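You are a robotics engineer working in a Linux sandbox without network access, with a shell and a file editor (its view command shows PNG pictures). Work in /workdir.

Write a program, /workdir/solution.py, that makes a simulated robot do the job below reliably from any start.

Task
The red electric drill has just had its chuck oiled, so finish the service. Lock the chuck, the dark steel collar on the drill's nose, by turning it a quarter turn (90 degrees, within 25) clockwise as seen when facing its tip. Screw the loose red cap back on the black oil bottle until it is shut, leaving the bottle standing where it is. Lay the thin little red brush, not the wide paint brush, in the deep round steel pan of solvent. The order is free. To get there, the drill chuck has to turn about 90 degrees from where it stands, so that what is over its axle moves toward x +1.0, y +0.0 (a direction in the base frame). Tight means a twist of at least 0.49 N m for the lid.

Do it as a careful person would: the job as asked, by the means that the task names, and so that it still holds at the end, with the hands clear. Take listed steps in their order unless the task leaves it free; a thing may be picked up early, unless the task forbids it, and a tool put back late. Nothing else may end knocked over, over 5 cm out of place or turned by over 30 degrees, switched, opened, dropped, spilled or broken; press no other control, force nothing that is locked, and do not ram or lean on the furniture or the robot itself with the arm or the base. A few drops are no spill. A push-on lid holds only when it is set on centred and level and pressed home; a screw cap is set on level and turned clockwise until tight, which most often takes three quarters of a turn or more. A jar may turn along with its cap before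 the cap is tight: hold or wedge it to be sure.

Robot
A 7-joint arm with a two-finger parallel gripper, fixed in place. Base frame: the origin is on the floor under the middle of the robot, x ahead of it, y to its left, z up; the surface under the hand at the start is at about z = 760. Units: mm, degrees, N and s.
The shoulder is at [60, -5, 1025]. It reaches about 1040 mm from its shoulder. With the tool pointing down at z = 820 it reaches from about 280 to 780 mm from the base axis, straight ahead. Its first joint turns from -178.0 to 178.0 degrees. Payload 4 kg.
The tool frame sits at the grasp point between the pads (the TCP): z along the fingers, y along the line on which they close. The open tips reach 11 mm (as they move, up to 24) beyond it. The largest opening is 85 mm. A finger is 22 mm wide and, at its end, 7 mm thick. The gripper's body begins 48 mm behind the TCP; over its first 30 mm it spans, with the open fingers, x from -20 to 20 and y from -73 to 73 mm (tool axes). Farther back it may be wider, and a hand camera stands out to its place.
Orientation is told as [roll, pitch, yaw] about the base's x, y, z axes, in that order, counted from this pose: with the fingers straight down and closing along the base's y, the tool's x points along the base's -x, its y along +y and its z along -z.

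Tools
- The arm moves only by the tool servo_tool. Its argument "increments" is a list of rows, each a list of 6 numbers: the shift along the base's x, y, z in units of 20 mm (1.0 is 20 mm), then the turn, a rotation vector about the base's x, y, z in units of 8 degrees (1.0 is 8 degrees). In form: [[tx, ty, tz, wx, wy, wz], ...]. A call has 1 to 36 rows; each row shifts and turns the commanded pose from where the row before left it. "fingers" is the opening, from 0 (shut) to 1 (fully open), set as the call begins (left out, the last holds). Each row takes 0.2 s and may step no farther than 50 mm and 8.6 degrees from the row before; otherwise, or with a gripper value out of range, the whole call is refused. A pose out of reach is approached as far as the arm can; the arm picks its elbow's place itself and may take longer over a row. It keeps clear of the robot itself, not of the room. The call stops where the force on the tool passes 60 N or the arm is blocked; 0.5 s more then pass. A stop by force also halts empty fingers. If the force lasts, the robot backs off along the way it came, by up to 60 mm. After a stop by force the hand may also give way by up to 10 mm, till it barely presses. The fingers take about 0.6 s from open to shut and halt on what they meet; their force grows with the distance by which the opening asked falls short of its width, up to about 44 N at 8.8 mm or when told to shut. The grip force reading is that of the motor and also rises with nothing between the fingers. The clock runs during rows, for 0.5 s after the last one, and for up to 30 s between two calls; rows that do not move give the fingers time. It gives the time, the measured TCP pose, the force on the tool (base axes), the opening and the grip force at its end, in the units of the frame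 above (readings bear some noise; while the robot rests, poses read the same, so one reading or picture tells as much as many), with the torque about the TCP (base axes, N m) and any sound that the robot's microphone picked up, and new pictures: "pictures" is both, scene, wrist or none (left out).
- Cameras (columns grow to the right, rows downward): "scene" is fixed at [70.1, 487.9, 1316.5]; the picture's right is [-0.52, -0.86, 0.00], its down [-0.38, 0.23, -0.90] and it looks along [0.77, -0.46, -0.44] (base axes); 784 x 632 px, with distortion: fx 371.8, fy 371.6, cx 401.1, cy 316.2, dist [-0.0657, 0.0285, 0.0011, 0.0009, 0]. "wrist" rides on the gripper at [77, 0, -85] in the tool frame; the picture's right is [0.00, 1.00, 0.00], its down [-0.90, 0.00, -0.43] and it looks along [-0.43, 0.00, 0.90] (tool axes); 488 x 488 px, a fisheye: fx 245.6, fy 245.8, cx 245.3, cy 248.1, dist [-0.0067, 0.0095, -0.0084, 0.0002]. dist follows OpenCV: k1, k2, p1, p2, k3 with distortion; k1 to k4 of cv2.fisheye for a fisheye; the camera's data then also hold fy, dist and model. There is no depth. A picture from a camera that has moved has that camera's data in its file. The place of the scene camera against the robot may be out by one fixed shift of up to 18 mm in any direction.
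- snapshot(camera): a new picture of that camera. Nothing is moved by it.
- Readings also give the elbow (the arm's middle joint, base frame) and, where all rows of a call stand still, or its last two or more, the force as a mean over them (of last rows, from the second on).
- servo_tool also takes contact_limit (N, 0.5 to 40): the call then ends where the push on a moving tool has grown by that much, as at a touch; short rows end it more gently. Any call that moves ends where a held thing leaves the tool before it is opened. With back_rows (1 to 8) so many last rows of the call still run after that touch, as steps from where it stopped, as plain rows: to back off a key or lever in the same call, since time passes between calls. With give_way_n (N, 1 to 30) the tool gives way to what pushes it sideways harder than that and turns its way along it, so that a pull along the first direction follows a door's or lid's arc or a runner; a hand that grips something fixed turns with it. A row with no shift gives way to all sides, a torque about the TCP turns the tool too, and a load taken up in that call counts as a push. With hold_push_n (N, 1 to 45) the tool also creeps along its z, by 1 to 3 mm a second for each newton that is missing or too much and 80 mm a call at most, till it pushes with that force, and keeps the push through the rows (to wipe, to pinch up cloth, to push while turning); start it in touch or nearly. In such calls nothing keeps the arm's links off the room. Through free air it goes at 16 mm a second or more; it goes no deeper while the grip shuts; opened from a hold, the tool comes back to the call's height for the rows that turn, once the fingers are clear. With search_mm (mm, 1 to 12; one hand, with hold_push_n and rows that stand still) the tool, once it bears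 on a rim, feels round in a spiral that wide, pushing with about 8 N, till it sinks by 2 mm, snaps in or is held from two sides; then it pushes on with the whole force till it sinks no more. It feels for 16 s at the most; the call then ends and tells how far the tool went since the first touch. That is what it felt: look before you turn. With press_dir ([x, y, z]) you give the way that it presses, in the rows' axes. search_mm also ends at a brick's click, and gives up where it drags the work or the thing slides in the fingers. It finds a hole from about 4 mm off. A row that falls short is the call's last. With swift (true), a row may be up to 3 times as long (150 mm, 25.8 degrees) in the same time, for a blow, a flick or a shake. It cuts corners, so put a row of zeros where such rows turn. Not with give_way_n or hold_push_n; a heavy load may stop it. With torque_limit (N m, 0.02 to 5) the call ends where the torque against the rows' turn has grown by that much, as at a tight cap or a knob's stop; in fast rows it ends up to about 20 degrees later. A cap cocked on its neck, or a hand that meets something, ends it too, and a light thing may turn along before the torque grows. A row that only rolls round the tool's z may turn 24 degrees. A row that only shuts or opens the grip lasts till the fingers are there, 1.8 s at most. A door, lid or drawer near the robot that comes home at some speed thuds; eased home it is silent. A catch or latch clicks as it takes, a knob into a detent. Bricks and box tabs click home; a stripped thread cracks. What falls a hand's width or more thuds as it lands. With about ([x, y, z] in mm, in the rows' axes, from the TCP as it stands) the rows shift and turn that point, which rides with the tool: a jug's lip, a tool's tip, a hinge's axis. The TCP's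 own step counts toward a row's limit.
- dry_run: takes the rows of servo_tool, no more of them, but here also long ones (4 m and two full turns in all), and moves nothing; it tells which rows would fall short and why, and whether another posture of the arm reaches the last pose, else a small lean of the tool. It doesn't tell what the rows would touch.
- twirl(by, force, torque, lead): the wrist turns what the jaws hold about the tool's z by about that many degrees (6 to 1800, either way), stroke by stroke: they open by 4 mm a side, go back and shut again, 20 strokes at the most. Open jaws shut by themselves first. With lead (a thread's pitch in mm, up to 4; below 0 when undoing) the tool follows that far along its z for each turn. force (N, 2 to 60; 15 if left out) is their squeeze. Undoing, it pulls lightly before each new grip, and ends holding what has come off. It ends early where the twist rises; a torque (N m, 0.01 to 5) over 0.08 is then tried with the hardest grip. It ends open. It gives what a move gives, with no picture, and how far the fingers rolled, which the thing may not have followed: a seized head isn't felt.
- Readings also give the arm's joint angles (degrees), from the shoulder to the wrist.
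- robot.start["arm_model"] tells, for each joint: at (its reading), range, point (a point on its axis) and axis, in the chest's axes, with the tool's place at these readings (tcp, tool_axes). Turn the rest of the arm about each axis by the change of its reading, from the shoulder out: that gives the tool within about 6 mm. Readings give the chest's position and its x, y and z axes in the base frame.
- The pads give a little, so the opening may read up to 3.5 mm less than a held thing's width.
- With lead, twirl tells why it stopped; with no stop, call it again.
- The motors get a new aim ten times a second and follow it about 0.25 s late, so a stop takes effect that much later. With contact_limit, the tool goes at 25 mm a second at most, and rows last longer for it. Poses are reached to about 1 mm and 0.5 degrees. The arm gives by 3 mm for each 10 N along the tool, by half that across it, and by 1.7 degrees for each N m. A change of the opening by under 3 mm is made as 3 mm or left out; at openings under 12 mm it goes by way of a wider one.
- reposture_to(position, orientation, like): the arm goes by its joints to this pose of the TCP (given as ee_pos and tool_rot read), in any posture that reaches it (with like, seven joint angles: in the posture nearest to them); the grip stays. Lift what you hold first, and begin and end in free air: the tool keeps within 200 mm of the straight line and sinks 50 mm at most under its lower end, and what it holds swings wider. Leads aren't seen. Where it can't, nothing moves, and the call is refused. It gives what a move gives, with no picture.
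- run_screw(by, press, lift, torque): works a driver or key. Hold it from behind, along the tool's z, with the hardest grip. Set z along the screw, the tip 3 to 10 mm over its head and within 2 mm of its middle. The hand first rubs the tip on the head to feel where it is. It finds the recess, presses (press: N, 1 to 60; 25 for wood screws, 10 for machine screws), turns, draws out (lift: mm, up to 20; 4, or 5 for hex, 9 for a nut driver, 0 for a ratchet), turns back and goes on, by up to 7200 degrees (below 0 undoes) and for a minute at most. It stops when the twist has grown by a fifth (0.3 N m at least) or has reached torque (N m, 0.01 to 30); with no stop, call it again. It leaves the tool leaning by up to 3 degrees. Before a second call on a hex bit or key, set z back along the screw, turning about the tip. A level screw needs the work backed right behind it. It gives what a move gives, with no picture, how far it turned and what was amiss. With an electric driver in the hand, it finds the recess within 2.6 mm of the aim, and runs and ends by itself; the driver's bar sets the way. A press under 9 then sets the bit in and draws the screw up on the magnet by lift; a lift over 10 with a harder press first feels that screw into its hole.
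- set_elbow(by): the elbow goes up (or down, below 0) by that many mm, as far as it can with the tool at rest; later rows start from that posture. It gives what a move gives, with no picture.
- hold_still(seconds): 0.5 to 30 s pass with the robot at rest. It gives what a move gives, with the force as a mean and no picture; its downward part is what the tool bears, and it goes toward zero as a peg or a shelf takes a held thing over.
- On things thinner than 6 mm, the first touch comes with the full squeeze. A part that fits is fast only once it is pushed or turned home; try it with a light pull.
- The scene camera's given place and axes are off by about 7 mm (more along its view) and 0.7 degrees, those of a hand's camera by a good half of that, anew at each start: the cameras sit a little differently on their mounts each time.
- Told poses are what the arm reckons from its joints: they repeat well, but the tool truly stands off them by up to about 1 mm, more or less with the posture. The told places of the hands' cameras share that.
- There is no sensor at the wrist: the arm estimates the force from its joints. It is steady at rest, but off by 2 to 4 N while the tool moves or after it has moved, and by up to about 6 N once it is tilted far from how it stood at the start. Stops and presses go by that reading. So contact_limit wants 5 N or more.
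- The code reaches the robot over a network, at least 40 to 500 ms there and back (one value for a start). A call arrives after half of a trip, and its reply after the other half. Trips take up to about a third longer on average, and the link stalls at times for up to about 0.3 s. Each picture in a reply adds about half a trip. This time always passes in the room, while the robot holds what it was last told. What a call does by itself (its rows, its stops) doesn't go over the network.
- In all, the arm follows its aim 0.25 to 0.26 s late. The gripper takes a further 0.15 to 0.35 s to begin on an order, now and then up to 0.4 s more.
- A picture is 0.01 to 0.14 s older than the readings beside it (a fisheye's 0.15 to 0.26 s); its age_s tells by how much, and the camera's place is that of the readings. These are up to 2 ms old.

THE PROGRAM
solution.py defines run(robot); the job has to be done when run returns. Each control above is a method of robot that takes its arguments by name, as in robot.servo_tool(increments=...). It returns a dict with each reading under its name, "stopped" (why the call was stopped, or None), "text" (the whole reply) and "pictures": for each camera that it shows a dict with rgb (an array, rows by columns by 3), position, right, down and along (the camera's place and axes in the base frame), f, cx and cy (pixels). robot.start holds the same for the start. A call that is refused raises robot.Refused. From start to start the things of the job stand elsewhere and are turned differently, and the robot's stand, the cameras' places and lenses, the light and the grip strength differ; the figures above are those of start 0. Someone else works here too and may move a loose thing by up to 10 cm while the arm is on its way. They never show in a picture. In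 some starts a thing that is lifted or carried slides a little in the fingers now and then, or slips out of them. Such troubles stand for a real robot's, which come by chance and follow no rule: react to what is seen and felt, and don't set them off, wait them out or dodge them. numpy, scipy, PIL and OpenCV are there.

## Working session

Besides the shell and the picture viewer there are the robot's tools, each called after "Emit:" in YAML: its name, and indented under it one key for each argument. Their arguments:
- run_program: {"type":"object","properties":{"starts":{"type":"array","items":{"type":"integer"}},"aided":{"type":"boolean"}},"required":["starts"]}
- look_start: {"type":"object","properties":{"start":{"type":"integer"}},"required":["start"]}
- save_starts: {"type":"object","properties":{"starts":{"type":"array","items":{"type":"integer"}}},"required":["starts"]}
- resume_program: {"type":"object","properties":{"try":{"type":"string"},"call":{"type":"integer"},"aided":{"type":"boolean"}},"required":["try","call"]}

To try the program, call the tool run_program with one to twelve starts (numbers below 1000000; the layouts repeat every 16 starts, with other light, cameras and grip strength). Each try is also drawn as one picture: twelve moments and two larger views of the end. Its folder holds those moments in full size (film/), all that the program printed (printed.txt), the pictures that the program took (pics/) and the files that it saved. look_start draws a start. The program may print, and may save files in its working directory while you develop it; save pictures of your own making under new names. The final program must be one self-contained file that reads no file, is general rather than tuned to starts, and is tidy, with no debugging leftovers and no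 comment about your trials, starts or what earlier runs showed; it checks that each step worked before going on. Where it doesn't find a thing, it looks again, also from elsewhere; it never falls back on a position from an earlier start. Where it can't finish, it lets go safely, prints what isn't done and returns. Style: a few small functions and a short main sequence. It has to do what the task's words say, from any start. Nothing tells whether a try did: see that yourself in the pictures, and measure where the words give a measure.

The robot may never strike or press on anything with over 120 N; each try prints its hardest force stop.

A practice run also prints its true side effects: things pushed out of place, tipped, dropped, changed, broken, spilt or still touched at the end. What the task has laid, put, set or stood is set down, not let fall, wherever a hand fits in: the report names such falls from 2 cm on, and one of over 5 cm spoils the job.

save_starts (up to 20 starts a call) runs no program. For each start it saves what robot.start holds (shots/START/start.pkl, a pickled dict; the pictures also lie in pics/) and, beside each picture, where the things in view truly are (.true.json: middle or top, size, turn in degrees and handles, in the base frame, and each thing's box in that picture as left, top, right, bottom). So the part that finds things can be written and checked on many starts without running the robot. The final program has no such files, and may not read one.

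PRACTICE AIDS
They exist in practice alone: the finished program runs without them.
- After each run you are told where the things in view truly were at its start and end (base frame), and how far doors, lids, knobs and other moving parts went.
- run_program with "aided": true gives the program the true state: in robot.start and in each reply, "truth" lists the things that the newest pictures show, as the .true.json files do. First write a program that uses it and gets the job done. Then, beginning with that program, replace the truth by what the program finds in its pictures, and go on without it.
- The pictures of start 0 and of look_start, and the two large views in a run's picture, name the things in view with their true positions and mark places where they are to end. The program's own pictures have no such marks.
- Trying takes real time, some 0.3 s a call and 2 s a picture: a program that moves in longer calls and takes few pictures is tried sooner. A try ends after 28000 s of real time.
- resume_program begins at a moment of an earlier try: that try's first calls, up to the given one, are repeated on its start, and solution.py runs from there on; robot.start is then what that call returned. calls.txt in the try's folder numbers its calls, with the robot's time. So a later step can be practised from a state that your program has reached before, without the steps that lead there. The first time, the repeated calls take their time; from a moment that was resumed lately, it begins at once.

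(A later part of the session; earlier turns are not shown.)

```bash
cd /workdir/dev && cat x1.py; cat ../runs/012_start4/log.txt | cut -c1-260 | tail -90
```

```text
def run(robot):
    _S["f"] = open("log.txt", "w"); robot = _Spy(robot)
    bench = Bench(robot); arm = bench.arm
    arm.read(robot.reposture_to(position=[520, 120, 1100], orientation=[0, 0, -15], like=[15, 25, 0, 65, 0, 90, 150]))
    bench.where(BOTTLE); neck = find_neck(bench); take_cap(bench)
    seated = Pose(at(neck, bench.floor + CAP_SEAT + CAP_HOLD), middle_yaw(neck) + 150)
    bench.travel(seated.backed(45)); arm.move(seated.backed(26)); arm.settle(seated.backed(26), within=0.3)
    bench.lower(seated, beyond=4)
    def st(tag):
        T = {t["name"]: t for t in arm.reply.get("truth", [])}
        b, l = T.get("motor oil bottle"), T.get("lid")
        LOG("#", tag, "yaw %.1f z %.1f Fz %.0f Tz %.2f" % (arm.pose.yaw, arm.pose.p[2], arm.reply["contact_force"][2], arm.reply["torque"][2]), b and l and (b["yaw"], (l["yaw"] - b["yaw"]) % 360))
    arm.rest(5, hold_push_n=10, pictures="wrist"); st("seat")
    arm.servo([[0, 0, 0, 0, 0, -8]] * 28, hold_push_n=10); st("run")
    arm.rest(5, hold_push_n=26); st("push")
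    for i in range(50):
        arm.servo([[0, 0, 0, 0, 0, -1]], hold_push_n=26); st("step")
    for lim in (0.45, 0.55, 0.55, 0.65):
        arm.grip(55); arm.move(seated.turned(UP * -150, seated.p)); arm.settle(seated.turned(UP * -150, seated.p).moved(-UP)); arm.grip(0); st("regrip")
        arm.rest(6, hold_push_n=26); st("push")
        s = arm.servo([[0, 0, 0, 0, 0, -0.3]] * 24, hold_push_n=26, torque_limit=lim); st("slow %s %s" % (lim, (s or "")[:20]))
    pickle.dump(_S["meta"], open("meta.pkl", "wb"))
 140.6 # step yaw -268.8 z 990.3 Fz 28 Tz 0.15 (-80.0, 90.0)
 141.5   [93] 1 {'hold_push_n': 26} p [640.6, 150.1, 990.3] [-1.3, -0.4, 90.2] F [2.2, -2.2, 25.9] Tz 0.0 w 39.2 g 30.8 j7 -89.9  
 141.5 # step yaw -269.8 z 990.3 Fz 26 Tz 0.00 (-80.0, 89.0)
 142.5   [94] 1 {'hold_push_n': 26} p [640.6, 150.0, 990.3] [-1.1, -0.5, 89.3] F [1.3, -0.8, 25.6] Tz 0.09 w 39.2 g 30.3 j7 -90.6  
 142.5 # step yaw -270.7 z 990.3 Fz 26 Tz 0.09 (-80.0, 88.0)
 143.5   [95] 1 {'hold_push_n': 26} p [640.6, 150.0, 990.3] [-1.2, -0.4, 88.3] F [2.1, -0.9, 26.4] Tz 0.18 w 39.2 g 30.9 j7 -91.6  
 143.5 # step yaw -271.7 z 990.3 Fz 26 Tz 0.18 (-80.0, 87.0)
 144.5   [96] 1 {'hold_push_n': 26} p [640.7, 150.0, 990.2] [-1.1, -0.5, 87.3] F [0.6, 0.5, 25.8] Tz 0.19 w 39.2 g 30.7 j7 -92.5  
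 144.5 # step yaw -272.7 z 990.2 Fz 26 Tz 0.19 (-80.0, 87.0)
 145.5   [97] 1 {'hold_push_n': 26} p [640.7, 150.0, 990.2] [-1.1, -0.3, 86.5] F [0.5, 0.0, 26.2] Tz 0.27 w 39.2 g 30.3 j7 -93.3  
 145.5 # step yaw -273.5 z 990.2 Fz 26 Tz 0.27 (-80.0, 86.0)
 146.4   [98] 1 {'hold_push_n': 26} p [640.7, 149.9, 990.1] [-1.0, -0.4, 85.6] F [1.2, 1.8, 25.2] Tz 0.29 w 39.2 g 30.8 j7 -94.1  
 146.4 # step yaw -274.4 z 990.1 Fz 25 Tz 0.29 (-80.0, 85.0)
 147.4   [99] 1 {'hold_push_n': 26} p [640.8, 149.8, 990.1] [-1.0, -0.4, 84.7] F [1.4, -0.4, 25.8] Tz 0.3 w 39.2 g 30.5 j7 -95.0  
 147.4 # step yaw -275.3 z 990.1 Fz 26 Tz 0.30 (-80.0, 85.0)
 148.4   [100] 1 {'hold_push_n': 26} p [640.8, 149.8, 990.0] [-1.0, -0.3, 83.6] F [2.6, -0.1, 26.5] Tz 0.43 w 39.2 g 29.8 j7 -96.0  
 148.4 # step yaw -276.4 z 990.0 Fz 26 Tz 0.43 (-80.0, 84.0)
 149.3   [101] 1 {'hold_push_n': 26} p [640.7, 149.6, 989.9] [-1.0, -0.6, 82.2] F [4.7, 0.6, 26.9] Tz 0.21 w 39.2 g 30.5 j7 -97.2  
 149.3 # step yaw -277.8 z 989.9 Fz 27 Tz 0.21 (-81.0, 84.0)
 150.3   [102] 1 {'hold_push_n': 26} p [640.5, 149.2, 989.9] [-1.1, -0.4, 81.0] F [3.8, -2.0, 25.6] Tz 0.13 w 39.2 g 30.6 j7 -98.3  
 150.3 # step yaw -279.0 z 989.9 Fz 26 Tz 0.13 (-82.0, 83.0)
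 151.3   [103] 1 {'hold_push_n': 26} p [640.8, 149.2, 989.8] [-1.0, -0.3, 80.6] F [3.0, -1.2, 26.3] Tz 0.32 w 39.2 g 30.4 j7 -98.8  
 151.3 # step yaw -279.4 z 989.8 Fz 26 Tz 0.32 (-83.0, 84.0)
 152.2   [104] 1 {'hold_push_n': 26} p [640.5, 148.8, 989.8] [-0.9, -0.4, 79.2] F [3.3, -2.0, 26.6] Tz 0.31 w 39.2 g 30.4 j7 -100.0  
 152.2 # step yaw -280.8 z 989.8 Fz 27 Tz 0.31 (-83.0, 83.0)
 153.2   [105] 1 {'hold_push_n': 26} p [640.4, 148.5, 989.8] [-1.1, -0.4, 78.0] F [1.8, -2.0, 25.4] Tz 0.03 w 39.2 g 29.8 j7 -101.0  
 153.2 # step yaw -282.0 z 989.8 Fz 25 Tz 0.03 (-84.0, 83.0)
 154.2   [106] 1 {'hold_push_n': 26} p [640.7, 148.2, 989.5] [-1.0, -0.5, 77.2] F [1.8, -2.5, 24.4] Tz 0.17 w 39.2 g 30.3 j7 -101.7  
 154.2 # step yaw -282.8 z 989.5 Fz 24 Tz 0.17 (-85.0, 83.0)
 155.3   [107] 1 {'hold_push_n': 26} p [640.6, 148.1, 989.5] [-0.9, -0.5, 76.4] F [0.8, -2.2, 26.2] Tz 0.17 w 39.2 g 30.3 j7 -102.5  
 155.3 # step yaw -283.6 z 989.5 Fz 26 Tz 0.17 (-86.0, 83.0)
 156.3   [108] 1 {'hold_push_n': 26} p [640.4, 147.8, 989.4] [-0.9, -0.7, 75.3] F [2.6, -2.4, 26.9] Tz 0.22 w 39.2 g 30.0 j7 -103.3  
 156.3 # step yaw -284.7 z 989.4 Fz 27 Tz 0.22 (-87.0, 84.0)
 157.2   [109] 1 {'hold_push_n': 26} p [640.2, 147.9, 989.3] [-0.9, -0.5, 74.4] F [-0.2, -3.3, 27.1] Tz 0.32 w 39.2 g 30.1 j7 -104.3  
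 157.2 # step yaw -285.6 z 989.3 Fz 27 Tz 0.32 (-87.0, 83.0)
 158.2   [110] 1 {'hold_push_n': 26} p [640.2, 148.1, 989.5] [-0.8, -0.6, 73.4] F [-2.3, -1.8, 25.3] Tz 0.25 w 39.2 g 30.5 j7 -105.2  
 158.2 # step yaw -286.6 z 989.5 Fz 25 Tz 0.25 (-88.0, 83.0)
 159.2   [111] 1 {'hold_push_n': 26} p [640.1, 148.1, 989.4] [-0.8, -0.6, 72.6] F [-0.5, -3.1, 26.7] Tz 0.31 w 38.9 g 29.5 j7 -106.0  
 159.2 # step yaw -287.4 z 989.4 Fz 27 Tz 0.31 (-88.0, 82.0)
 160.1   [112] 1 {'hold_push_n': 26} p [640.0, 148.2, 989.4] [-0.8, -0.5, 71.4] F [-0.2, -2.9, 26.8] Tz 0.29 w 38.9 g 29.6 j7 -107.1  
 160.1 # step yaw -288.6 z 989.4 Fz 27 Tz 0.29 (-89.0, 82.0)
 162.0   [113] 1 {'fingers': 0.65} p [640.0, 148.2, 989.3] [-0.7, -0.4, 71.5] F [0.2, -1.6, 0.5] Tz -0.02 w 55.1 g 0.0 j7 -107.1  
 166.1   [114] 16  p [636.3, 150.3, 970.7] [0.7, 0.2, -166.3] F [0.9, -2.2, -0.1] Tz -0.08 w 55.1 g 0.1 j7 4.4  
 167.3   [115] 2  p [637.3, 149.0, 988.5] [0.3, 0.0, -165.8] F [3.5, -2.0, -1.2] Tz -0.05 w 55.1 g 0.1 j7 4.9  
 168.5   [116] 1  p [637.8, 149.0, 989.4] [-0.4, 0.1, -165.3] F [0.5, -2.2, -0.8] Tz -0.1 w 55.1 g 0.1 j7 5.8  
 169.4   [117] 1  p [637.8, 149.4, 988.8] [0.3, 0.0, -165.3] F [0.7, -1.6, -0.8] Tz -0.07 w 55.1 g 0.0 j7 5.4  
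 170.4   [118] 1  p [638.1, 149.0, 988.0] [-0.2, -0.3, -165.8] F [-0.4, -0.5, -0.5] Tz -0.01 w 55.1 g 0.1 j7 5.1  
 171.4   [119] 1  p [637.7, 148.9, 989.0] [0.0, 0.4, -165.2] F [1.7, -1.7, 0.1] Tz 0.0 w 55.1 g 0.1 j7 5.6  
 173.3   [120] 1 {'fingers': 0.0} p [637.8, 148.9, 989.3] [0.1, 0.4, -165.3] F [0.7, -3.0, 1.9] Tz 0.03 w 39.2 g 30.6 j7 5.5  
 173.3 # regrip yaw -165.3 z 989.3 Fz 2 Tz 0.03 (-89.0, 82.0)
 175.3   [121] 6 {'hold_push_n': 26} p [638.4, 147.8, 988.9] [0.0, 1.1, -165.3] F [-2.7, -4.9, 25.7] Tz 0.05 w 39.2 g 30.2 j7 5.8  
 175.3 # push yaw -165.3 z 988.9 Fz 26 Tz 0.05 (-89.0, 82.0)
 180.9   [122] 24 {'hold_push_n': 26, 'torque_limit': 0.45} p [638.8, 150.6, 989.1] [-0.3, 1.3, -172.4] F [-1.9, -0.6, 26.5] Tz 0.05 w 39.2 g 30.4 j7 -1.0  
 180.9 # slow 0.45  yaw -172.4 z 989.1 Fz 26 Tz 0.05 (-96.0, 82.0)
 182.5   [123] 1 {'fingers': 0.65} p [639.9, 150.9, 989.0] [-0.2, 1.3, -172.4] F [1.2, -1.0, 0.4] Tz -0.07 w 55.1 g 0.0 j7 -1.1  
 183.9   [124] 2  p [635.8, 147.9, 969.5] [0.3, -1.1, -165.6] F [0.2, -0.3, -1.3] Tz -0.17 w 55.1 g 0.0 j7 5.2  
 185.1   [125] 2  p [638.0, 148.2, 989.4] [-0.2, -0.2, -165.6] F [0.6, -1.8, -0.9] Tz -0.03 w 55.1 g 0.0 j7 5.2  
 186.0   [126] 1  p [637.4, 149.4, 988.8] [0.3, 0.0, -165.6] F [1.3, -1.6, -1.8] Tz -0.09 w 55.1 g 0.2 j7 4.9  
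 187.0   [127] 1  p [637.4, 149.3, 988.7] [0.0, 0.4, -165.6] F [0.7, -0.4, -1.6] Tz -0.13 w 55.1 g 0.1 j7 5.0  
 188.0   [128] 1  p [638.4, 149.0, 988.3] [-0.2, -0.3, -165.6] F [1.8, -1.5, -1.7] Tz -0.19 w 55.1 g 0.1 j7 5.1  
 188.9   [129] 1  p [637.6, 149.0, 988.5] [0.2, 0.0, -165.6] F [-0.5, -2.0, 0.9] Tz -0.06 w 55.1 g 0.1 j7 4.9  
 190.8   [130] 1 {'fingers': 0.0} p [637.8, 149.2, 989.0] [0.0, 0.0, -165.6] F [0.8, -0.6, 1.6] Tz -0.08 w 38.9 g 30.2 j7 5.1  
 190.8 # regrip yaw -165.6 z 989.0 Fz 2 Tz -0.08 (-96.0, 82.0)
 192.8   [131] 6 {'hold_push_n': 26} p [638.0, 150.0, 988.8] [0.0, 0.8, -165.6] F [-2.8, 1.3, 25.9] Tz -0.18 w 38.9 g 31.0 j7 5.0  
 192.8 # push yaw -165.6 z 988.8 Fz 26 Tz -0.18 (-96.0, 82.0)
 198.8   [132] 24 {'hold_push_n': 26, 'torque_limit': 0.55} p [639.8, 151.5, 988.6] [0.0, 1.3, -172.1] F [-0.7, 3.3, 24.1] Tz 0.06 w 38.9 g 30.2 j7 -1.1  
 198.8 # slow 0.55  yaw -172.1 z 988.6 Fz 24 Tz 0.06 (-101.0, 82.0)
 200.4   [133] 1 {'fingers': 0.65} p [640.2, 151.2, 988.5] [-0.1, 1.2, -172.2] F [1.8, -1.5, 1.5] Tz -0.02 w 54.8 g 0.1 j7 -1.2  
 201.4   [134] 1  p [635.0, 146.6, 969.6] [0.1, -1.2, -166.0] F [2.6, -1.2, -1.5] Tz -0.09 w 54.8 g 0.0 j7 4.8  
 202.6   [135] 2  p [637.6, 149.3, 989.2] [-0.1, 0.2, -165.5] F [0.8, -2.2, -1.1] Tz -0.07 w 54.8 g 0.1 j7 5.0  
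 203.6   [136] 1  p [638.1, 149.3, 988.9] [0.2, -0.2, -165.5] F [-0.4, -1.9, -1.1] Tz -0.12 w 54.8 g 0.1 j7 4.9  
 205.5   [137] 1 {'fingers': 0.0} p [638.2, 149.6, 988.7] [0.2, -0.2, -165.4] F [-0.1, -2.1, 0.8] Tz -0.15 w 39.2 g 30.7 j7 4.9  
 205.5 # regrip yaw -165.4 z 988.7 Fz 1 Tz -0.15 (-101.0, 82.0)
 207.6   [138] 6 {'hold_push_n': 26} p [639.2, 150.0, 988.4] [0.1, 0.7, -165.3] F [-1.6, -1.9, 25.0] Tz -0.08 w 39.2 g 31.5 j7 5.0  
 207.6 # push yaw -165.3 z 988.4 Fz 25 Tz -0.08 (-101.0, 82.0)
 213.5   [139] 24 {'hold_push_n': 26, 'torque_limit': 0.55} p [640.0, 152.0, 988.3] [0.0, 1.4, -172.4] F [-1.3, 1.1, 26.0] Tz 0.04 w 39.2 g 31.2 j7 -1.6  
 213.5 # slow 0.55  yaw -172.4 z 988.3 Fz 26 Tz 0.04 (-108.0, 83.0)
 215.3   [140] 1 {'fingers': 0.65} p [640.6, 152.3, 988.2] [0.0, 1.4, -172.3] F [0.4, -3.3, -1.6] Tz -0.04 w 55.1 g 0.2 j7 -1.7  
 216.5   [141] 2  p [636.3, 145.6, 969.1] [0.0, -1.7, -166.1] F [0.9, -1.2, 0.7] Tz 0.0 w 55.6 g 0.6 j7 4.5  
 217.7   [142] 2  p [636.5, 149.7, 988.5] [0.2, 0.0, -165.3] F [-0.2, -2.7, -1.0] Tz -0.06 w 55.1 g 0.0 j7 4.8  
 218.7   [143] 1  p [638.2, 148.9, 989.3] [0.0, 0.3, -165.7] F [1.0, -0.5, 1.3] Tz -0.09 w 55.1 g 0.0 j7 4.6  
 219.6   [144] 1  p [638.0, 148.8, 987.1] [0.0, 0.2, -165.6] F [1.3, 0.0, 0.3] Tz 0.0 w 55.1 g 0.0 j7 4.7  
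 220.6   [145] 1  p [638.1, 148.7, 988.8] [-0.2, -0.5, -165.6] F [2.0, -1.5, -2.5] Tz -0.04 w 55.1 g 0.0 j7 4.7  
 221.6   [146] 1  p [636.8, 149.4, 989.3] [0.0, 0.2, -165.1] F [1.2, -0.7, 0.5] Tz -0.09 w 55.1 g 0.0 j7 5.0  
 223.2   [147] 1 {'fingers': 0.0} p [637.1, 149.5, 989.2] [-0.1, 0.3, -165.4] F [0.3, -0.1, 0.2] Tz -0.18 w 39.7 g 30.7 j7 4.8  
 223.2 # regrip yaw -165.4 z 989.2 Fz 0 Tz -0.18 (-108.0, 83.0)
 225.1   [148] 6 {'hold_push_n': 26} p [638.2, 150.1, 989.0] [-0.1, 1.5, -165.3] F [-2.1, -2.1, 27.7] Tz 0.09 w 39.7 g 30.7 j7 4.9  
 225.1 # push yaw -165.3 z 989.0 Fz 28 Tz 0.09 (-108.0, 83.0)
 230.7   [149] 24 {'hold_push_n': 26, 'torque_limit': 0.65} p [639.4, 152.8, 988.9] [-0.2, 1.8, -172.1] F [-0.2, 2.1, 25.5] Tz 0.05 w 39.7 g 30.9 j7 -1.6  
 230.7 # slow 0.65  yaw -172.1 z 988.9 Fz 26 Tz 0.05 (-114.0, 82.0)
```

```bash
cd /workdir/dev && cat slides.py; cat ../runs/012_start8/log.txt | cut -c1-260 | tail -70; ls ../runs/012_start8 ../shots | head -40
```

```text
import sys; sys.path.insert(0,'/workdir/dev')
from data import *
exec(src('head','arm'))
for run in sys.argv[1:]:
  print(run)
  for i,s in enumerate(pickle.load(open(f'/workdir/runs/{run}/meta.pkl','rb'))):
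    r=R0();r.start=s['reply'];a=Arm(r)
    for n,w in (('lid',39),('small grease brush',10)):
        t=s['truth'].get(n)
        if t and abs(a.width-w)<3:
            d=(np.array(t['centre'])-a.pose.p)@a.pose.R
            if np.linalg.norm(d)<60: print('  ',i,'t',s['reply']['time_s'],n[-5:],d.round(1),'tilt',t.get('tilt'),'yaw',round(wrap(t['yaw']-a.pose.yaw)),'lean',a.pose.lean.round(0),'z',a.pose.p[2])
 153.2   [101] 1 {'hold_push_n': 26} p [642.0, 198.5, 1010.3] [-2.4, -0.5, 82.9] F [-1.1, 2.7, 24.6] Tz 0.09 w 38.9 g 34.9 j7 -102.8  
 153.2 # step yaw -277.1 z 1010.3 Fz 25 Tz 0.09 (145.0, 196.0)
 154.1   [102] 1 {'hold_push_n': 26} p [641.9, 198.9, 1010.4] [-2.2, -0.8, 81.8] F [-2.1, 3.1, 26.8] Tz 0.22 w 38.9 g 34.7 j7 -103.8  
 154.1 # step yaw -278.2 z 1010.4 Fz 27 Tz 0.22 (145.0, 195.0)
 155.0   [103] 1 {'hold_push_n': 26} p [641.8, 199.3, 1010.2] [-2.5, -0.7, 81.1] F [-1.1, 1.9, 26.2] Tz 0.17 w 38.9 g 35.0 j7 -104.5  
 155.0 # step yaw -278.9 z 1010.2 Fz 26 Tz 0.17 (145.0, 194.0)
 155.8   [104] 1 {'hold_push_n': 26} p [641.8, 198.8, 1010.4] [-2.3, -0.7, 79.9] F [-0.8, 2.0, 25.0] Tz 0.19 w 38.9 g 34.9 j7 -105.6  
 155.8 # step yaw -280.1 z 1010.4 Fz 25 Tz 0.19 (145.0, 193.0)
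 156.7   [105] 1 {'hold_push_n': 26} p [642.2, 198.6, 1010.4] [-2.3, -0.8, 78.9] F [-1.4, 2.4, 26.2] Tz 0.06 w 38.9 g 35.3 j7 -106.5  
 156.7 # step yaw -281.1 z 1010.4 Fz 26 Tz 0.06 (145.0, 192.0)
 157.6   [106] 1 {'hold_push_n': 26} p [642.3, 198.9, 1010.4] [-2.3, -1.1, 77.9] F [-1.2, 2.5, 26.3] Tz 0.06 w 38.9 g 35.0 j7 -107.3  
 157.6 # step yaw -282.1 z 1010.4 Fz 26 Tz 0.06 (145.0, 191.0)
 158.5   [107] 1 {'hold_push_n': 26} p [641.4, 199.7, 1010.2] [-2.3, -0.9, 76.9] F [-1.4, 2.7, 26.8] Tz 0.23 w 38.9 g 34.8 j7 -108.5  
 158.5 # step yaw -283.1 z 1010.2 Fz 27 Tz 0.23 (145.0, 190.0)
 159.4   [108] 1 {'hold_push_n': 26} p [641.8, 199.7, 1010.2] [-2.2, -1.0, 76.0] F [-1.7, 3.1, 27.1] Tz 0.22 w 38.9 g 34.9 j7 -109.4  
 159.4 # step yaw -284.0 z 1010.2 Fz 27 Tz 0.22 (145.0, 189.0)
 160.3   [109] 1 {'hold_push_n': 26} p [641.8, 199.0, 1010.3] [-2.1, -1.2, 74.9] F [-0.4, 2.7, 25.3] Tz 0.18 w 38.9 g 34.8 j7 -110.2  
 160.3 # step yaw -285.1 z 1010.3 Fz 25 Tz 0.18 (145.0, 188.0)
 162.1   [110] 1 {'fingers': 0.65} p [642.8, 198.9, 1009.6] [-2.0, -1.1, 74.9] F [0.2, -1.1, -2.0] Tz 0.07 w 54.7 g 0.1 j7 -110.3  
 166.1   [111] 16  p [636.0, 194.1, 969.7] [1.8, 1.2, -161.2] F [1.2, 1.0, 2.3] Tz 0.14 w 55.2 g 1.1 j7 4.3  
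 167.2   [112] 2  p [639.8, 194.6, 985.9] [0.2, -0.1, -161.7] F [-0.4, 1.9, 0.0] Tz 0.0 w 55.2 g 1.1 j7 4.4  
 168.0   [113] 1  p [641.6, 197.2, 989.0] [0.2, 0.1, -161.2] F [0.3, 1.5, 0.0] Tz 0.06 w 55.2 g 0.8 j7 4.5  
 168.9   [114] 1  p [639.1, 195.9, 988.9] [-0.5, -0.1, -161.3] F [0.6, 0.7, -0.2] Tz -0.02 w 54.7 g 0.4 j7 4.9  
 169.8   [115] 1  p [639.8, 196.7, 988.4] [0.1, 0.1, -161.2] F [-0.5, 0.6, 1.8] Tz 0.03 w 55.2 g 1.2 j7 4.6  
 170.7   [116] 1  p [640.6, 195.4, 988.4] [0.0, 0.1, -161.7] F [-0.8, 1.2, 0.8] Tz -0.02 w 55.2 g 1.1 j7 4.3  
 172.0   [117] 1 {'fingers': 0.0} p [640.2, 195.9, 987.7] [0.3, -0.1, -161.7] F [-0.4, 0.8, 0.8] Tz 0.11 w 33.6 g 34.7 j7 4.2  
 172.0 # regrip yaw -161.7 z 987.7 Fz 1 Tz 0.11 None
 173.9   [118] 6 {'hold_push_n': 26} p [641.7, 198.9, 983.8] [-0.1, 1.1, -161.7] F [0.2, 3.6, 21.3] Tz 0.07 w 33.6 g 34.5 j7 4.2  
 173.9 # push yaw -161.7 z 983.8 Fz 21 Tz 0.07 None
 179.8   [119] 24 {'hold_push_n': 26, 'torque_limit': 0.45} p [641.6, 198.6, 983.1] [-0.2, 1.4, -168.3] F [-1.9, 1.9, 26.5] Tz 0.19 w 33.1 g 34.6 j7 -1.9  
 179.8 # slow 0.45  yaw -168.3 z 983.1 Fz 26 Tz 0.19 None
 181.9   [120] 1 {'fingers': 0.65} p [641.7, 198.4, 983.3] [-0.3, 1.2, -168.5] F [0.8, -0.2, -0.1] Tz 0.12 w 54.7 g 0.1 j7 -2.1  
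 183.0   [121] 2  p [639.5, 193.1, 968.2] [0.6, -1.1, -161.7] F [-0.3, 1.0, -2.6] Tz 0.03 w 54.7 g 0.1 j7 4.2  
 184.3   [122] 3  p [639.5, 196.6, 988.7] [0.1, -0.2, -161.2] F [1.7, 0.2, -1.4] Tz -0.01 w 54.7 g 0.0 j7 4.4  
 185.2   [123] 1  p [640.3, 195.7, 987.9] [-0.4, 0.0, -161.2] F [1.3, 0.1, -0.6] Tz 0.06 w 54.7 g 0.1 j7 4.7  
 186.0   [124] 1  p [640.3, 196.2, 989.2] [0.2, 0.1, -161.2] F [0.9, -0.1, -1.2] Tz -0.05 w 54.7 g 0.0 j7 4.3  
 186.9   [125] 1  p [639.2, 196.5, 988.0] [0.1, 0.0, -161.2] F [2.2, 0.3, -0.3] Tz 0.11 w 54.7 g 0.0 j7 4.3  
 187.8   [126] 1  p [640.5, 196.4, 988.3] [0.1, 0.0, -161.8] F [2.0, 0.4, -0.6] Tz 0.1 w 54.7 g 0.0 j7 3.9  
 189.6   [127] 1 {'fingers': 0.0} p [640.2, 196.1, 988.2] [-0.1, 0.3, -161.7] F [1.8, 1.3, -0.9] Tz 0.11 w 33.6 g 35.1 j7 4.1  
 189.6 # regrip yaw -161.7 z 988.2 Fz -1 Tz 0.11 None
 191.5   [128] 6 {'hold_push_n': 26} p [640.7, 196.7, 983.5] [-0.4, 1.1, -161.9] F [-2.2, 0.8, 23.5] Tz 0.03 w 33.6 g 34.4 j7 4.1  
 191.5 # push yaw -161.9 z 983.5 Fz 24 Tz 0.03 None
 197.4   [129] 24 {'hold_push_n': 26, 'torque_limit': 0.55} p [642.1, 197.2, 983.1] [-0.1, 1.2, -168.2] F [0.2, -0.3, 26.9] Tz 0.48 w 33.1 g 33.2 j7 -1.9  
 197.4 # slow 0.55  yaw -168.2 z 983.1 Fz 27 Tz 0.48 None
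 199.1   [130] 1 {'fingers': 0.65} p [642.6, 197.4, 982.2] [-0.1, 1.0, -168.2] F [0.7, 0.0, 0.4] Tz 0.08 w 54.7 g 0.0 j7 -2.0  
 200.0   [131] 1  p [637.8, 194.4, 970.5] [-0.2, -1.1, -161.8] F [0.7, 1.7, -0.3] Tz 0.13 w 54.7 g 0.1 j7 4.0  
 201.1   [132] 2  p [640.1, 197.1, 987.9] [0.3, -0.2, -161.3] F [-1.2, 0.6, 0.1] Tz 0.12 w 54.7 g 0.0 j7 4.0  
 201.9   [133] 1  p [639.8, 195.7, 987.3] [0.0, 0.4, -161.4] F [-1.1, 1.3, -0.6] Tz 0.12 w 54.7 g 0.0 j7 4.2  
 202.8   [134] 1  p [640.1, 196.1, 988.9] [-0.2, 0.0, -161.4] F [-1.7, 0.9, -1.8] Tz 0.17 w 54.7 g 0.1 j7 4.2  
 203.7   [135] 1  p [639.9, 196.0, 989.1] [-0.2, 0.0, -161.4] F [-1.6, 1.1, -1.7] Tz 0.18 w 54.7 g 0.0 j7 4.2  
 204.6   [136] 1  p [640.1, 196.7, 988.2] [0.3, -0.2, -161.4] F [-0.9, 1.0, -1.2] Tz 0.06 w 54.7 g 0.0 j7 4.0  
 205.9   [137] 1 {'fingers': 0.0} p [640.1, 196.7, 988.0] [0.2, -0.3, -161.4] F [-1.0, 1.6, -0.7] Tz 0.08 w 33.6 g 34.5 j7 4.0  
 205.9 # regrip yaw -161.4 z 988.0 Fz -1 Tz 0.08 None
 207.8   [138] 6 {'hold_push_n': 26} p [641.5, 196.2, 983.7] [0.2, 0.9, -161.8] F [-1.8, -0.4, 23.1] Tz 0.0 w 33.1 g 35.2 j7 3.8  
 207.8 # push yaw -161.8 z 983.7 Fz 23 Tz 0.00 None
 214.4   [139] 24 {'hold_push_n': 26, 'torque_limit': 0.55} p [641.9, 196.9, 983.2] [0.4, 1.2, -167.6] F [0.6, -0.9, 26.2] Tz 0.49 w 33.1 g 35.0 j7 -1.7  
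 214.4 # slow 0.55  yaw -167.6 z 983.2 Fz 26 Tz 0.49 None
 216.4   [140] 1 {'fingers': 0.65} p [641.9, 196.8, 983.1] [0.3, 1.1, -167.6] F [1.4, -0.4, 1.2] Tz 0.15 w 54.7 g 0.1 j7 -1.7  
 217.3   [141] 1  p [638.2, 196.1, 969.5] [0.2, -1.1, -162.1] F [1.1, 0.0, 1.7] Tz 0.15 w 54.7 g 0.0 j7 3.4  
 218.3   [142] 2  p [639.4, 195.7, 989.3] [-0.5, -0.3, -161.3] F [1.1, 0.9, -1.4] Tz -0.09 w 54.7 g 0.0 j7 4.3  
 219.2   [143] 1  p [640.3, 197.2, 988.0] [0.2, -0.1, -161.3] F [0.5, 0.5, -0.1] Tz 0.06 w 54.7 g 0.0 j7 3.9  
 220.1   [144] 1  p [640.4, 196.0, 987.7] [0.2, -0.1, -161.3] F [0.6, 0.6, -0.4] Tz 0.01 w 54.7 g 0.1 j7 4.0  
 221.0   [145] 1  p [640.3, 196.1, 989.0] [-0.3, 0.2, -161.3] F [1.4, 0.5, -0.8] Tz -0.01 w 54.7 g 0.0 j7 4.2  
 221.9   [146] 1  p [639.2, 196.2, 987.9] [0.2, -0.1, -161.3] F [1.3, 0.1, 0.5] Tz 0.0 w 54.7 g 0.2 j7 4.0  
 224.4   [147] 1 {'fingers': 0.0} p [639.4, 196.0, 987.8] [0.2, -0.1, -161.3] F [1.6, -0.5, 0.8] Tz 0.02 w 33.6 g 35.2 j7 3.9  
 224.4 # regrip yaw -161.3 z 987.8 Fz 1 Tz 0.02 None
 226.3   [148] 6 {'hold_push_n': 26} p [640.9, 195.4, 983.6] [0.2, 1.4, -161.6] F [-2.2, -1.3, 21.9] Tz 0.01 w 33.1 g 34.6 j7 3.8  
 226.3 # push yaw -161.6 z 983.6 Fz 22 Tz 0.01 None
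 231.8   [149] 24 {'hold_push_n': 26, 'torque_limit': 0.65} p [641.1, 197.7, 982.9] [0.0, 1.7, -167.8] F [-0.2, 1.5, 24.3] Tz 0.38 w 33.1 g 34.9 j7 -2.0  
 231.8 # slow 0.65  yaw -167.8 z 982.9 Fz 24 Tz 0.38 None
../runs/012_start8:
calls.txt
film
film.png
log.txt
meta.pkl
pics
printed.txt
solution.py

../shots:
0
1
10
11
12
13
14
15
2
3
4
5
6
7
8
9
```

```bash
cd /workdir/runs && grep -n -A14 -B8 'screw' 011_start1/log.txt | cut -c1-250 | head -120
```

```text
76- 109.9   [62] 1  p [615.1, 203.5, 1015.5] [-0.1, -0.3, -9.5] F [2.2, -1.3, -0.8] Tz -0.02 w 39.1 g 39.9 j7 144.2  
77- 110.9   [63] 1  p [615.3, 203.6, 1015.3] [0.0, 0.5, -10.1] F [1.0, 0.1, 0.5] Tz -0.07 w 39.1 g 39.6 j7 144.0  
78- 111.9   [64] 1  p [615.1, 203.7, 1015.5] [-0.1, -0.3, -10.0] F [1.8, -0.4, 0.5] Tz 0.16 w 39.1 g 40.0 j7 143.8  
79- 113.0   [65] 1  p [615.2, 203.7, 1015.2] [-0.1, -0.2, -9.5] F [2.3, 0.4, -0.4] Tz 0.12 w 39.1 g 39.7 j7 144.2  
80- 115.6   [66] 10 {'contact_limit': 6} p [615.4, 203.5, 993.7] [0.1, -0.1, -9.9] F [0.9, 1.4, 0.3] Tz -0.01 w 39.1 g 39.5 j7 144.3 stopped in row 9: the force on the tool changed by as much as was aske 
81- 115.6 seat [0. 0. 0.] 4.5
82- 117.4   [67] 5 {'hold_push_n': 20} p [615.3, 203.4, 993.7] [0.1, -0.3, -10.0] F [-2.9, -1.5, 19.3] Tz 0.01 w 39.1 g 40.0 j7 144.1  
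83- 128.1   [68] 36 {'hold_push_n': 20, 'torque_limit': 0.3} p [617.0, 202.2, 990.9] [-0.4, -0.2, 72.2] F [2.5, 2.8, -1.5] Tz -0.05 w 39.1 g 39.5 j7 -111.4 stopped in row 36: the torque grew by the amount asked; the commanded  
84: 128.1 screw 300 20 0.3 stopped in row 36: the torque grew by the amount asked; the commanded pose is now the measured one
85- 129.3   [69] 1 {'fingers': 0.62} p [617.7, 201.0, 990.8] [-0.3, -0.2, 72.1] F [3.8, -0.1, 0.0] Tz -0.04 w 52.8 g 0.2 j7 -111.3  
86- 130.6   [70] 2  p [616.9, 201.4, 1040.9] [-0.4, -0.2, 72.1] F [1.8, 0.1, -0.2] Tz 0.03 w 52.8 g 0.0 j7 -113.3  
87- 132.1   [71] 3  p [624.7, 232.3, 1048.6] [0.0, 0.2, 72.1] F [0.7, -1.2, 1.3] Tz 0.02 w 52.8 g 0.2 j7 -118.1  
88- 133.1   [72] 1  p [624.6, 232.5, 1049.7] [0.0, 0.2, 72.1] F [1.2, -0.6, 0.6] Tz -0.07 w 52.8 g 0.0 j7 -118.1  
89- 133.1   [73] pic 14 bottle[616, 201, 871]/-54.0 lid[616, 201, 976]/-33.0 chuck[650, 381, 793]/-0.0 brush[403, 273, 765]/-178.0 pan[587, -175, 798]/-27.0
90- 133.1 locate bottle 1 [617.1 202.6 126.2] 0.56 0.33
91- 133.1 redness 0.65
92- 133.1 bottle turned -26.3
93- 135.8   [74] 1 {'fingers': 0.68} p [624.6, 232.5, 1049.6] [0.0, 0.2, 72.1] F [1.4, -0.6, 0.7] Tz -0.08 w 58.0 g 0.2 j7 -118.1  
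94- 141.5   [75] 24  p [617.8, 201.1, 1034.0] [0.0, -0.2, -113.2] F [1.4, -0.1, -0.6] Tz 0.16 w 58.0 g 0.1 j7 49.5  
95- 145.5   [76] 16 {'contact_limit': 6} p [617.6, 203.4, 987.6] [0.0, -0.2, -113.3] F [2.1, -1.4, -0.3] Tz 0.22 w 58.0 g 0.1 j7 49.9  
96- 146.6   [77] 1  p [617.6, 202.2, 988.1] [-0.4, 0.1, -113.3] F [0.8, 0.0, 0.3] Tz 0.0 w 58.0 g 0.0 j7 50.2  
97- 147.6   [78] 1  p [616.6, 203.3, 987.8] [0.3, 0.2, -113.3] F [0.9, 0.7, 0.9] Tz 0.02 w 58.0 g 0.2 j7 49.9  
98- 148.6   [79] 1  p [617.2, 202.0, 988.3] [0.0, -0.2, -112.8] F [1.5, 0.0, -0.9] Tz 0.12 w 58.0 g 0.1 j7 50.5  
--
113- 163.3 redness 0.64
114- 163.3 bottle turned -1.1
115- 165.4   [92] 1 {'fingers': 0.68} p [627.3, 164.5, 1049.3] [0.0, 0.1, -86.8] F [1.0, -0.5, -0.6] Tz 0.05 w 58.0 g 0.1 j7 77.7  
116- 168.7   [93] 12  p [624.9, 195.3, 1033.5] [-0.1, -0.1, -160.9] F [0.7, 1.2, -0.5] Tz -0.04 w 58.0 g 0.0 j7 6.0  
117- 172.8   [94] 16 {'contact_limit': 6} p [625.3, 195.1, 988.5] [-0.1, -0.1, -160.9] F [1.7, 0.7, 0.7] Tz 0.07 w 58.0 g 0.2 j7 6.7  
118- 174.7   [95] 1 {'fingers': 0.0} p [624.9, 196.5, 990.5] [-0.1, 0.1, -160.6] F [-0.4, -0.2, 3.6] Tz 0.08 w 39.1 g 39.7 j7 6.8  
119- 176.6   [96] 5 {'hold_push_n': 26} p [624.5, 199.1, 989.5] [-0.2, 0.5, -160.7] F [-3.3, 2.6, 24.7] Tz 0.17 w 38.8 g 39.5 j7 6.6  
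120- 178.2   [97] 4 {'hold_push_n': 26, 'torque_limit': 0.62} p [629.1, 193.5, 989.4] [-0.7, 1.1, 171.4] F [3.9, -1.0, 26.0] Tz 0.19 w 38.8 g 39.5 j7 -18.6  
121: 178.2 screw 28 26 0.62 None
122- 179.2   [98] 1  p [628.3, 193.6, 989.2] [-0.6, 1.0, 170.9] F [3.9, 0.4, 14.7] Tz 0.17 w 38.8 g 39.4 j7 -19.1  
123- 181.1   [99] 1 {'fingers': 0.62} p [628.4, 193.4, 989.2] [-0.6, 0.9, 170.9] F [-0.1, 1.0, -0.6] Tz 0.08 w 52.8 g 0.1 j7 -19.1  
124- 182.3   [100] 2  p [623.7, 194.7, 1027.5] [0.0, 0.2, 170.9] F [1.9, -1.1, 0.4] Tz -0.03 w 52.8 g 0.2 j7 -20.4  
125- 184.0   [101] 4  p [595.9, 199.3, 1049.5] [0.0, 0.2, 170.9] F [2.2, -0.5, -1.0] Tz -0.06 w 52.8 g 0.0 j7 -21.6  
126- 185.0   [102] 1  p [596.1, 199.3, 1049.2] [0.0, 0.2, 170.9] F [2.1, -0.5, -1.0] Tz -0.06 w 52.8 g 0.0 j7 -21.6  
127- 185.0   [103] pic 17 bottle[626, 196, 871]/-56.0 lid[626, 196, 976]/-35.0 chuck[650, 381, 793]/-0.0 brush[403, 273, 765]/-178.0 pan[587, -175, 798]/-27.0
128- 185.0 locate bottle 1 [625.6 197.3 123.7] 0.58 0.48
129- 185.0 redness 0.65
130- 185.0 bottle turned -28.8
131- 187.6   [104] 1 {'fingers': 0.68} p [596.2, 199.2, 1049.2] [-0.3, -0.1, 170.9] F [1.8, 0.0, 0.3] Tz -0.05 w 57.6 g 0.1 j7 -21.4  
132- 190.8   [105] 12  p [625.1, 197.5, 1033.4] [0.2, 0.0, -115.2] F [-0.3, 1.1, -1.4] Tz 0.15 w 57.6 g 0.0 j7 47.5  
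133- 194.9   [106] 16 {'contact_limit': 6} p [624.8, 197.7, 988.9] [0.2, -0.1, -115.2] F [0.9, 0.6, 1.4] Tz 0.1 w 57.6 g 0.0 j7 48.2  
134- 195.9   [107] 1  p [625.5, 196.9, 987.6] [-0.2, 0.3, -114.7] F [1.0, 1.2, -0.4] Tz 0.11 w 57.6 g 0.1 j7 49.1  
135- 196.9   [108] 1  p [626.2, 197.2, 988.4] [0.2, -0.1, -115.3] F [1.3, 0.8, -2.2] Tz 0.13 w 57.6 g 0.1 j7 48.3  
--
194- 280.2   [155] 1  p [628.3, 202.9, 988.9] [0.2, -0.2, -10.3] F [1.2, -0.3, -0.3] Tz 0.17 w 58.0 g 0.0 j7 148.6  
195- 281.3   [156] 1  p [628.0, 203.8, 987.7] [-0.2, 0.2, -10.7] F [2.5, 0.9, -0.6] Tz 0.02 w 58.0 g 0.0 j7 148.1  
196- 282.3   [157] 1  p [628.8, 202.9, 988.2] [-0.2, 0.1, -10.2] F [2.4, -0.1, 0.0] Tz 0.01 w 58.0 g 0.0 j7 148.6  
197- 283.4   [158] 1  p [628.2, 203.7, 989.2] [0.1, -0.2, -10.2] F [1.1, -0.7, -0.3] Tz 0.06 w 58.0 g 0.0 j7 148.5  
198- 284.8   [159] 1 {'fingers': 0.0} p [628.0, 203.3, 989.6] [0.0, -0.4, -10.2] F [1.9, -2.9, 0.2] Tz 0.05 w 39.5 g 39.7 j7 148.5  
199- 286.6   [160] 5 {'hold_push_n': 20} p [628.1, 202.9, 989.3] [-0.1, -0.6, -10.3] F [-0.8, -4.4, 19.3] Tz 0.19 w 39.5 g 39.8 j7 148.3  
200- 300.0   [161] 36 {'hold_push_n': 20, 'torque_limit': 0.3} p [629.0, 203.8, 986.8] [-0.4, -0.6, 66.4] F [-0.8, 0.1, 17.9] Tz 0.43 w 39.1 g 39.4 j7 -114.5  
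201- 301.2   [162] 2 {'hold_push_n': 20, 'torque_limit': 0.3} p [629.8, 203.4, 986.8] [-0.2, -0.7, 50.6] F [0.5, -1.0, 21.0] Tz 0.38 w 39.1 g 39.7 j7 -129.2  
202: 301.2 screw 300 20 0.3 None
203- 302.2   [163] 1  p [629.6, 203.4, 986.8] [-0.2, -0.7, 50.3] F [1.5, -1.7, 13.3] Tz 0.21 w 39.1 g 39.8 j7 -129.6  
204- 304.1   [164] 1 {'fingers': 0.62} p [629.6, 203.5, 986.7] [-0.1, -0.7, 50.4] F [0.1, -1.1, 0.6] Tz 0.05 w 53.2 g 0.1 j7 -129.5  
205- 305.3   [165] 2  p [628.1, 203.3, 1029.4] [0.0, -0.3, 49.9] F [0.8, -0.6, -1.2] Tz 0.02 w 53.2 g 0.1 j7 -132.5  
206- 307.0   [166] 4  p [647.7, 225.8, 1049.3] [0.2, 0.3, 49.9] F [0.0, -0.1, -1.6] Tz 0.08 w 53.2 g 0.1 j7 -139.5  
207- 308.1   [167] 1  p [647.6, 225.9, 1049.6] [0.2, 0.2, 49.9] F [0.1, -0.6, -1.4] Tz 0.05 w 53.2 g 0.1 j7 -139.4  
208- 308.1   [168] pic 29 bottle[630, 203, 871]/43.0 lid[630, 203, 976]/55.0 chuck[650, 381, 793]/-0.0 brush[403, 273, 765]/-178.0 pan[587, -175, 798]/-27.0
209- 308.1 locate bottle 1 [629.7 204.4  42.6] 0.56 0.49
210- 308.1 redness 0.66
211- 308.1 bottle turned 70.1
212- 310.3   [169] 1 {'fingers': 0.68} p [647.6, 225.9, 1049.5] [0.2, 0.2, 49.9] F [0.1, -0.6, -1.2] Tz 0.05 w 58.0 g 0.1 j7 -139.4  
213- 317.7   [170] 33  p [628.7, 204.7, 1034.0] [0.0, -0.1, -65.1] F [0.3, 1.2, -0.9] Tz 0.16 w 58.0 g 0.0 j7 99.0  
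214- 321.8   [171] 16 {'contact_limit': 6} p [630.2, 204.3, 987.2] [0.0, -0.1, -65.1] F [-0.5, -0.7, 0.8] Tz 0.14 w 58.0 g 0.0 j7 99.3  
215- 322.8   [172] 1  p [629.8, 204.6, 988.6] [0.0, 0.2, -65.5] F [2.0, 1.1, -1.3] Tz 0.01 w 58.0 g 0.0 j7 99.1  
216- 323.8   [173] 1  p [629.7, 204.7, 988.7] [0.0, 0.2, -64.9] F [2.6, -0.2, -1.6] Tz 0.06 w 58.0 g 0.2 j7 99.6  
--
267- 401.8   [213] 1  p [632.8, 212.5, 988.5] [0.4, 0.0, -9.7] F [2.6, 1.0, -1.6] Tz 0.14 w 58.3 g 0.0 j7 154.5  
268- 402.8   [214] 1  p [633.3, 211.8, 988.3] [0.0, -0.3, -9.7] F [1.2, 0.7, -1.3] Tz 0.09 w 58.3 g 0.0 j7 154.3  
269- 403.9   [215] 1  p [632.9, 212.8, 988.4] [-0.3, 0.1, -9.7] F [2.3, 0.6, 0.0] Tz 0.01 w 58.3 g 0.1 j7 154.1  
270- 404.9   [216] 1  p [633.3, 211.4, 988.0] [0.1, 0.4, -9.7] F [2.0, -1.3, -0.7] Tz 0.16 w 58.3 g 0.0 j7 154.4  
271- 406.0   [217] 1  p [632.6, 212.7, 988.0] [0.0, -0.3, -9.7] F [0.4, 0.5, -0.2] Tz 0.08 w 58.3 g 0.0 j7 154.2  
272- 408.1   [218] 1 {'fingers': 0.0} p [632.8, 211.7, 988.4] [-0.1, -0.3, -9.8] F [2.6, -0.9, -0.9] Tz -0.01 w 39.5 g 39.0 j7 154.1  
273- 410.0   [219] 5 {'hold_push_n': 20} p [633.0, 211.8, 988.3] [-0.2, -0.7, -9.9] F [-1.2, -2.1, 20.4] Tz 0.06 w 39.5 g 39.4 j7 153.9  
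274- 412.9   [220] 36 {'hold_push_n': 20, 'torque_limit': 0.3} p [634.5, 213.7, 986.9] [0.8, -0.5, -73.5] F [1.9, 2.2, -0.1] Tz 0.0 w 39.1 g 38.7 j7 94.1 stopped in row 9: the torque grew by the amount asked; the commanded p 
275: 412.9 screw 300 20 0.3 stopped in row 9: the torque grew by the amount asked; the commanded pose is now the measured one
276- 414.2   [221] 1 {'fingers': 0.62} p [634.6, 212.9, 986.5] [0.7, -0.5, -73.6] F [0.4, 0.2, -0.9] Tz 0.08 w 53.2 g 0.0 j7 94.2  
277- 415.4   [222] 2  p [634.2, 212.4, 1036.3] [0.7, -0.5, -73.6] F [1.9, 0.3, -0.4] Tz 0.02 w 53.2 g 0.0 j7 92.9  
278- 417.0   [223] 3  p [641.6, 183.9, 1050.2] [0.1, 0.2, -73.7] F [1.7, -0.5, -1.3] Tz 0.21 w 53.2 g 0.1 j7 95.3  
279- 418.1   [224] 1  p [641.5, 184.1, 1050.3] [0.1, 0.1, -73.7] F [1.6, -0.6, -1.3] Tz 0.22 w 53.2 g 0.0 j7 95.3  
280- 418.1   [225] pic 39 bottle[635, 213, 871]/-90.0 lid[635, 213, 976]/-77.0 chuck[650, 381, 793]/-0.0 brush[403, 273, 765]/-178.0 pan[587, -175, 798]/-27.0
281- 418.1 locate bottle 1 [644.1 323.7 101.1] 0.29 0.1
282- 418.1 TROUBLE the bottle is not where it was
283- 420.5   [226] 1 {'fingers': 0.79} p [641.5, 184.1, 1050.3] [0.1, 0.1, -73.7] F [1.7, -0.6, -1.3] Tz 0.21 w 67.3 g 0.0 j7 95.3  
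284- 423.4   [227] 10  p [519.9, 119.8, 1099.9] [0.1, 0.0, -15.1] F [0.4, -0.6, -1.2] Tz 0.03 w 67.3 g 0.1 j7 153.8  
285- 424.4   [228] 1  p [520.1, 119.9, 1099.4] [0.1, 0.1, -15.1] F [0.4, -0.7, -1.3] Tz 0.05 w 67.3 g 0.1 j7 153.7  
286- 424.4   [229] pic 40 bottle[635, 213, 871]/-90.0 lid[635, 213, 976]/-77.0 chuck[650, 381, 793]/-0.0 brush[403, 273, 765]/-178.0 pan[587, -175, 798]/-27.0
287- 428.8   [230] 15  p [479.5, 30.4, 1099.3] [0.0, 24.6, -90.0] F [1.0, -1.9, -1.0] Tz 0.21 w 67.3 g 0.0 j7 112.1  
288- 429.9   [231] 1  p [479.7, 30.6, 1099.2] [0.0, 24.6, -89.9] F [1.0, -2.0, -1.0] Tz 0.21 w 67.3 g 0.0 j7 112.1  
289- 429.9   [232] pic 41 bottle[635, 213, 871]/-90.0 lid[635, 213, 976]/-77.0 chuck[650, 381, 793]/-0.0 brush[403, 273, 765]/-178.0 pan[587, -175, 798]/-27.0
--
320- 480.2   [255] 1  p [634.3, 209.9, 988.9] [0.0, -0.1, -10.1] F [-0.5, -0.5, -1.1] Tz 0.22 w 58.0 g 0.0 j7 160.6  
321- 481.2   [256] 1  p [635.3, 209.4, 987.3] [-0.1, 0.0, -10.1] F [-0.8, 1.1, 0.4] Tz 0.16 w 58.0 g 0.0 j7 160.6  
322- 482.3   [257] 1  p [634.1, 209.7, 989.0] [0.0, -0.1, -9.6] F [0.0, -0.7, 0.0] Tz -0.05 w 58.0 g 0.0 j7 161.0  
323- 483.3   [258] 1  p [634.5, 209.1, 987.8] [0.3, 0.3, -10.1] F [-0.2, -1.8, -0.3] Tz 0.09 w 58.0 g 0.0 j7 160.8  
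324- 484.4   [259] 1  p [634.5, 210.2, 988.0] [-0.1, 0.0, -10.1] F [1.1, -0.9, -1.9] Tz 0.13 w 58.0 g 0.0 j7 160.5  
325- 486.7   [260] 1 {'fingers': 0.0} p [634.7, 211.0, 989.0] [0.1, 0.0, -10.0] F [0.6, -0.2, 0.4] Tz 0.07 w 39.5 g 39.5 j7 160.5  
326- 488.6   [261] 5 {'hold_push_n': 20} p [634.9, 212.8, 988.5] [0.0, -0.4, -9.9] F [-1.1, 4.5, 21.3] Tz 0.17 w 39.5 g 39.4 j7 160.3  
327- 493.3   [262] 36 {'hold_push_n': 20, 'torque_limit': 0.3} p [636.4, 207.9, 987.5] [0.4, 0.1, -91.2] F [0.5, 0.1, 0.0] Tz 0.16 w 39.5 g 39.7 j7 83.9 stopped in row 11: the torque grew by the amount asked; the commanded  
328: 493.3 screw 300 20 0.3 stopped in row 11: the torque grew by the amount asked; the commanded pose is now the measured one
329- 494.7   [263] 1 {'fingers': 0.63} p [636.6, 208.0, 987.3] [0.4, 0.1, -91.2] F [0.8, 2.1, 0.2] Tz 0.23 w 53.2 g 0.1 j7 83.9  
330- 495.9   [264] 2  p [636.4, 208.0, 1037.3] [0.5, 0.0, -91.2] F [1.4, 0.4, -0.3] Tz 0.13 w 53.2 g 0.0 j7 81.5  
331- 497.7   [265] 3  p [633.6, 179.4, 1049.8] [0.0, 0.3, -91.4] F [-1.4, 0.4, -0.1] Tz 0.1 w 53.2 g 0.1 j7 84.0  
332- 498.7   [266] 1  p [633.6, 179.7, 1049.6] [0.0, 0.2, -91.4] F [-1.3, 0.4, 0.0] Tz 0.11 w 53.2 g 0.0 j7 84.0  
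333- 498.7   [267] pic 48 bottle[636, 207, 871]/-170.0 lid[636, 207, 976]/-157.0 chuck[650, 381, 793]/-0.0 brush[403, 273, 765]/-178.0 pan[587, -175, 798]/-27.0
334- 498.7 locate bottle 1 [638.4 199.4 190.3] 0.46 0.24
335- 501.3   [268] 3  p [638.0, 169.6, 1049.9] [0.0, 0.2, -90.9] F [2.2, -0.9, 0.6] Tz 0.12 w 53.2 g 0.0 j7 85.3  
336- 502.4   [269] 1  p [638.0, 169.6, 1049.9] [0.0, 0.2, -90.9] F [2.1, -0.9, 0.6] Tz 0.14 w 53.2 g 0.1 j7 85.3  
337- 502.4   [270] pic 49 bottle[636, 207, 871]/-170.0 lid[636, 207, 976]/-157.0 chuck[650, 381, 793]/-0.0 brush[403, 273, 765]/-178.0 pan[587, -175, 798]/-27.0
338- 502.4 locate bottle 1 [637.  206.9 190.4] 0.48 0.33
339- 502.4 redness 0.64
340- 502.4 bottle turned 37.9
341- 504.8   [271] 1 {'fingers': 0.68} p [638.0, 169.6, 1049.9] [0.0, 0.2, -90.9] F [2.1, -0.9, 0.6] Tz 0.12 w 58.3 g 0.2 j7 85.3  
342- 506.4   [272] 4  p [637.2, 206.9, 1033.1] [-0.2, -0.3, -81.6] F [1.0, -1.7, 0.9] Tz 0.11 w 58.3 g 0.1 j7 90.8  
```

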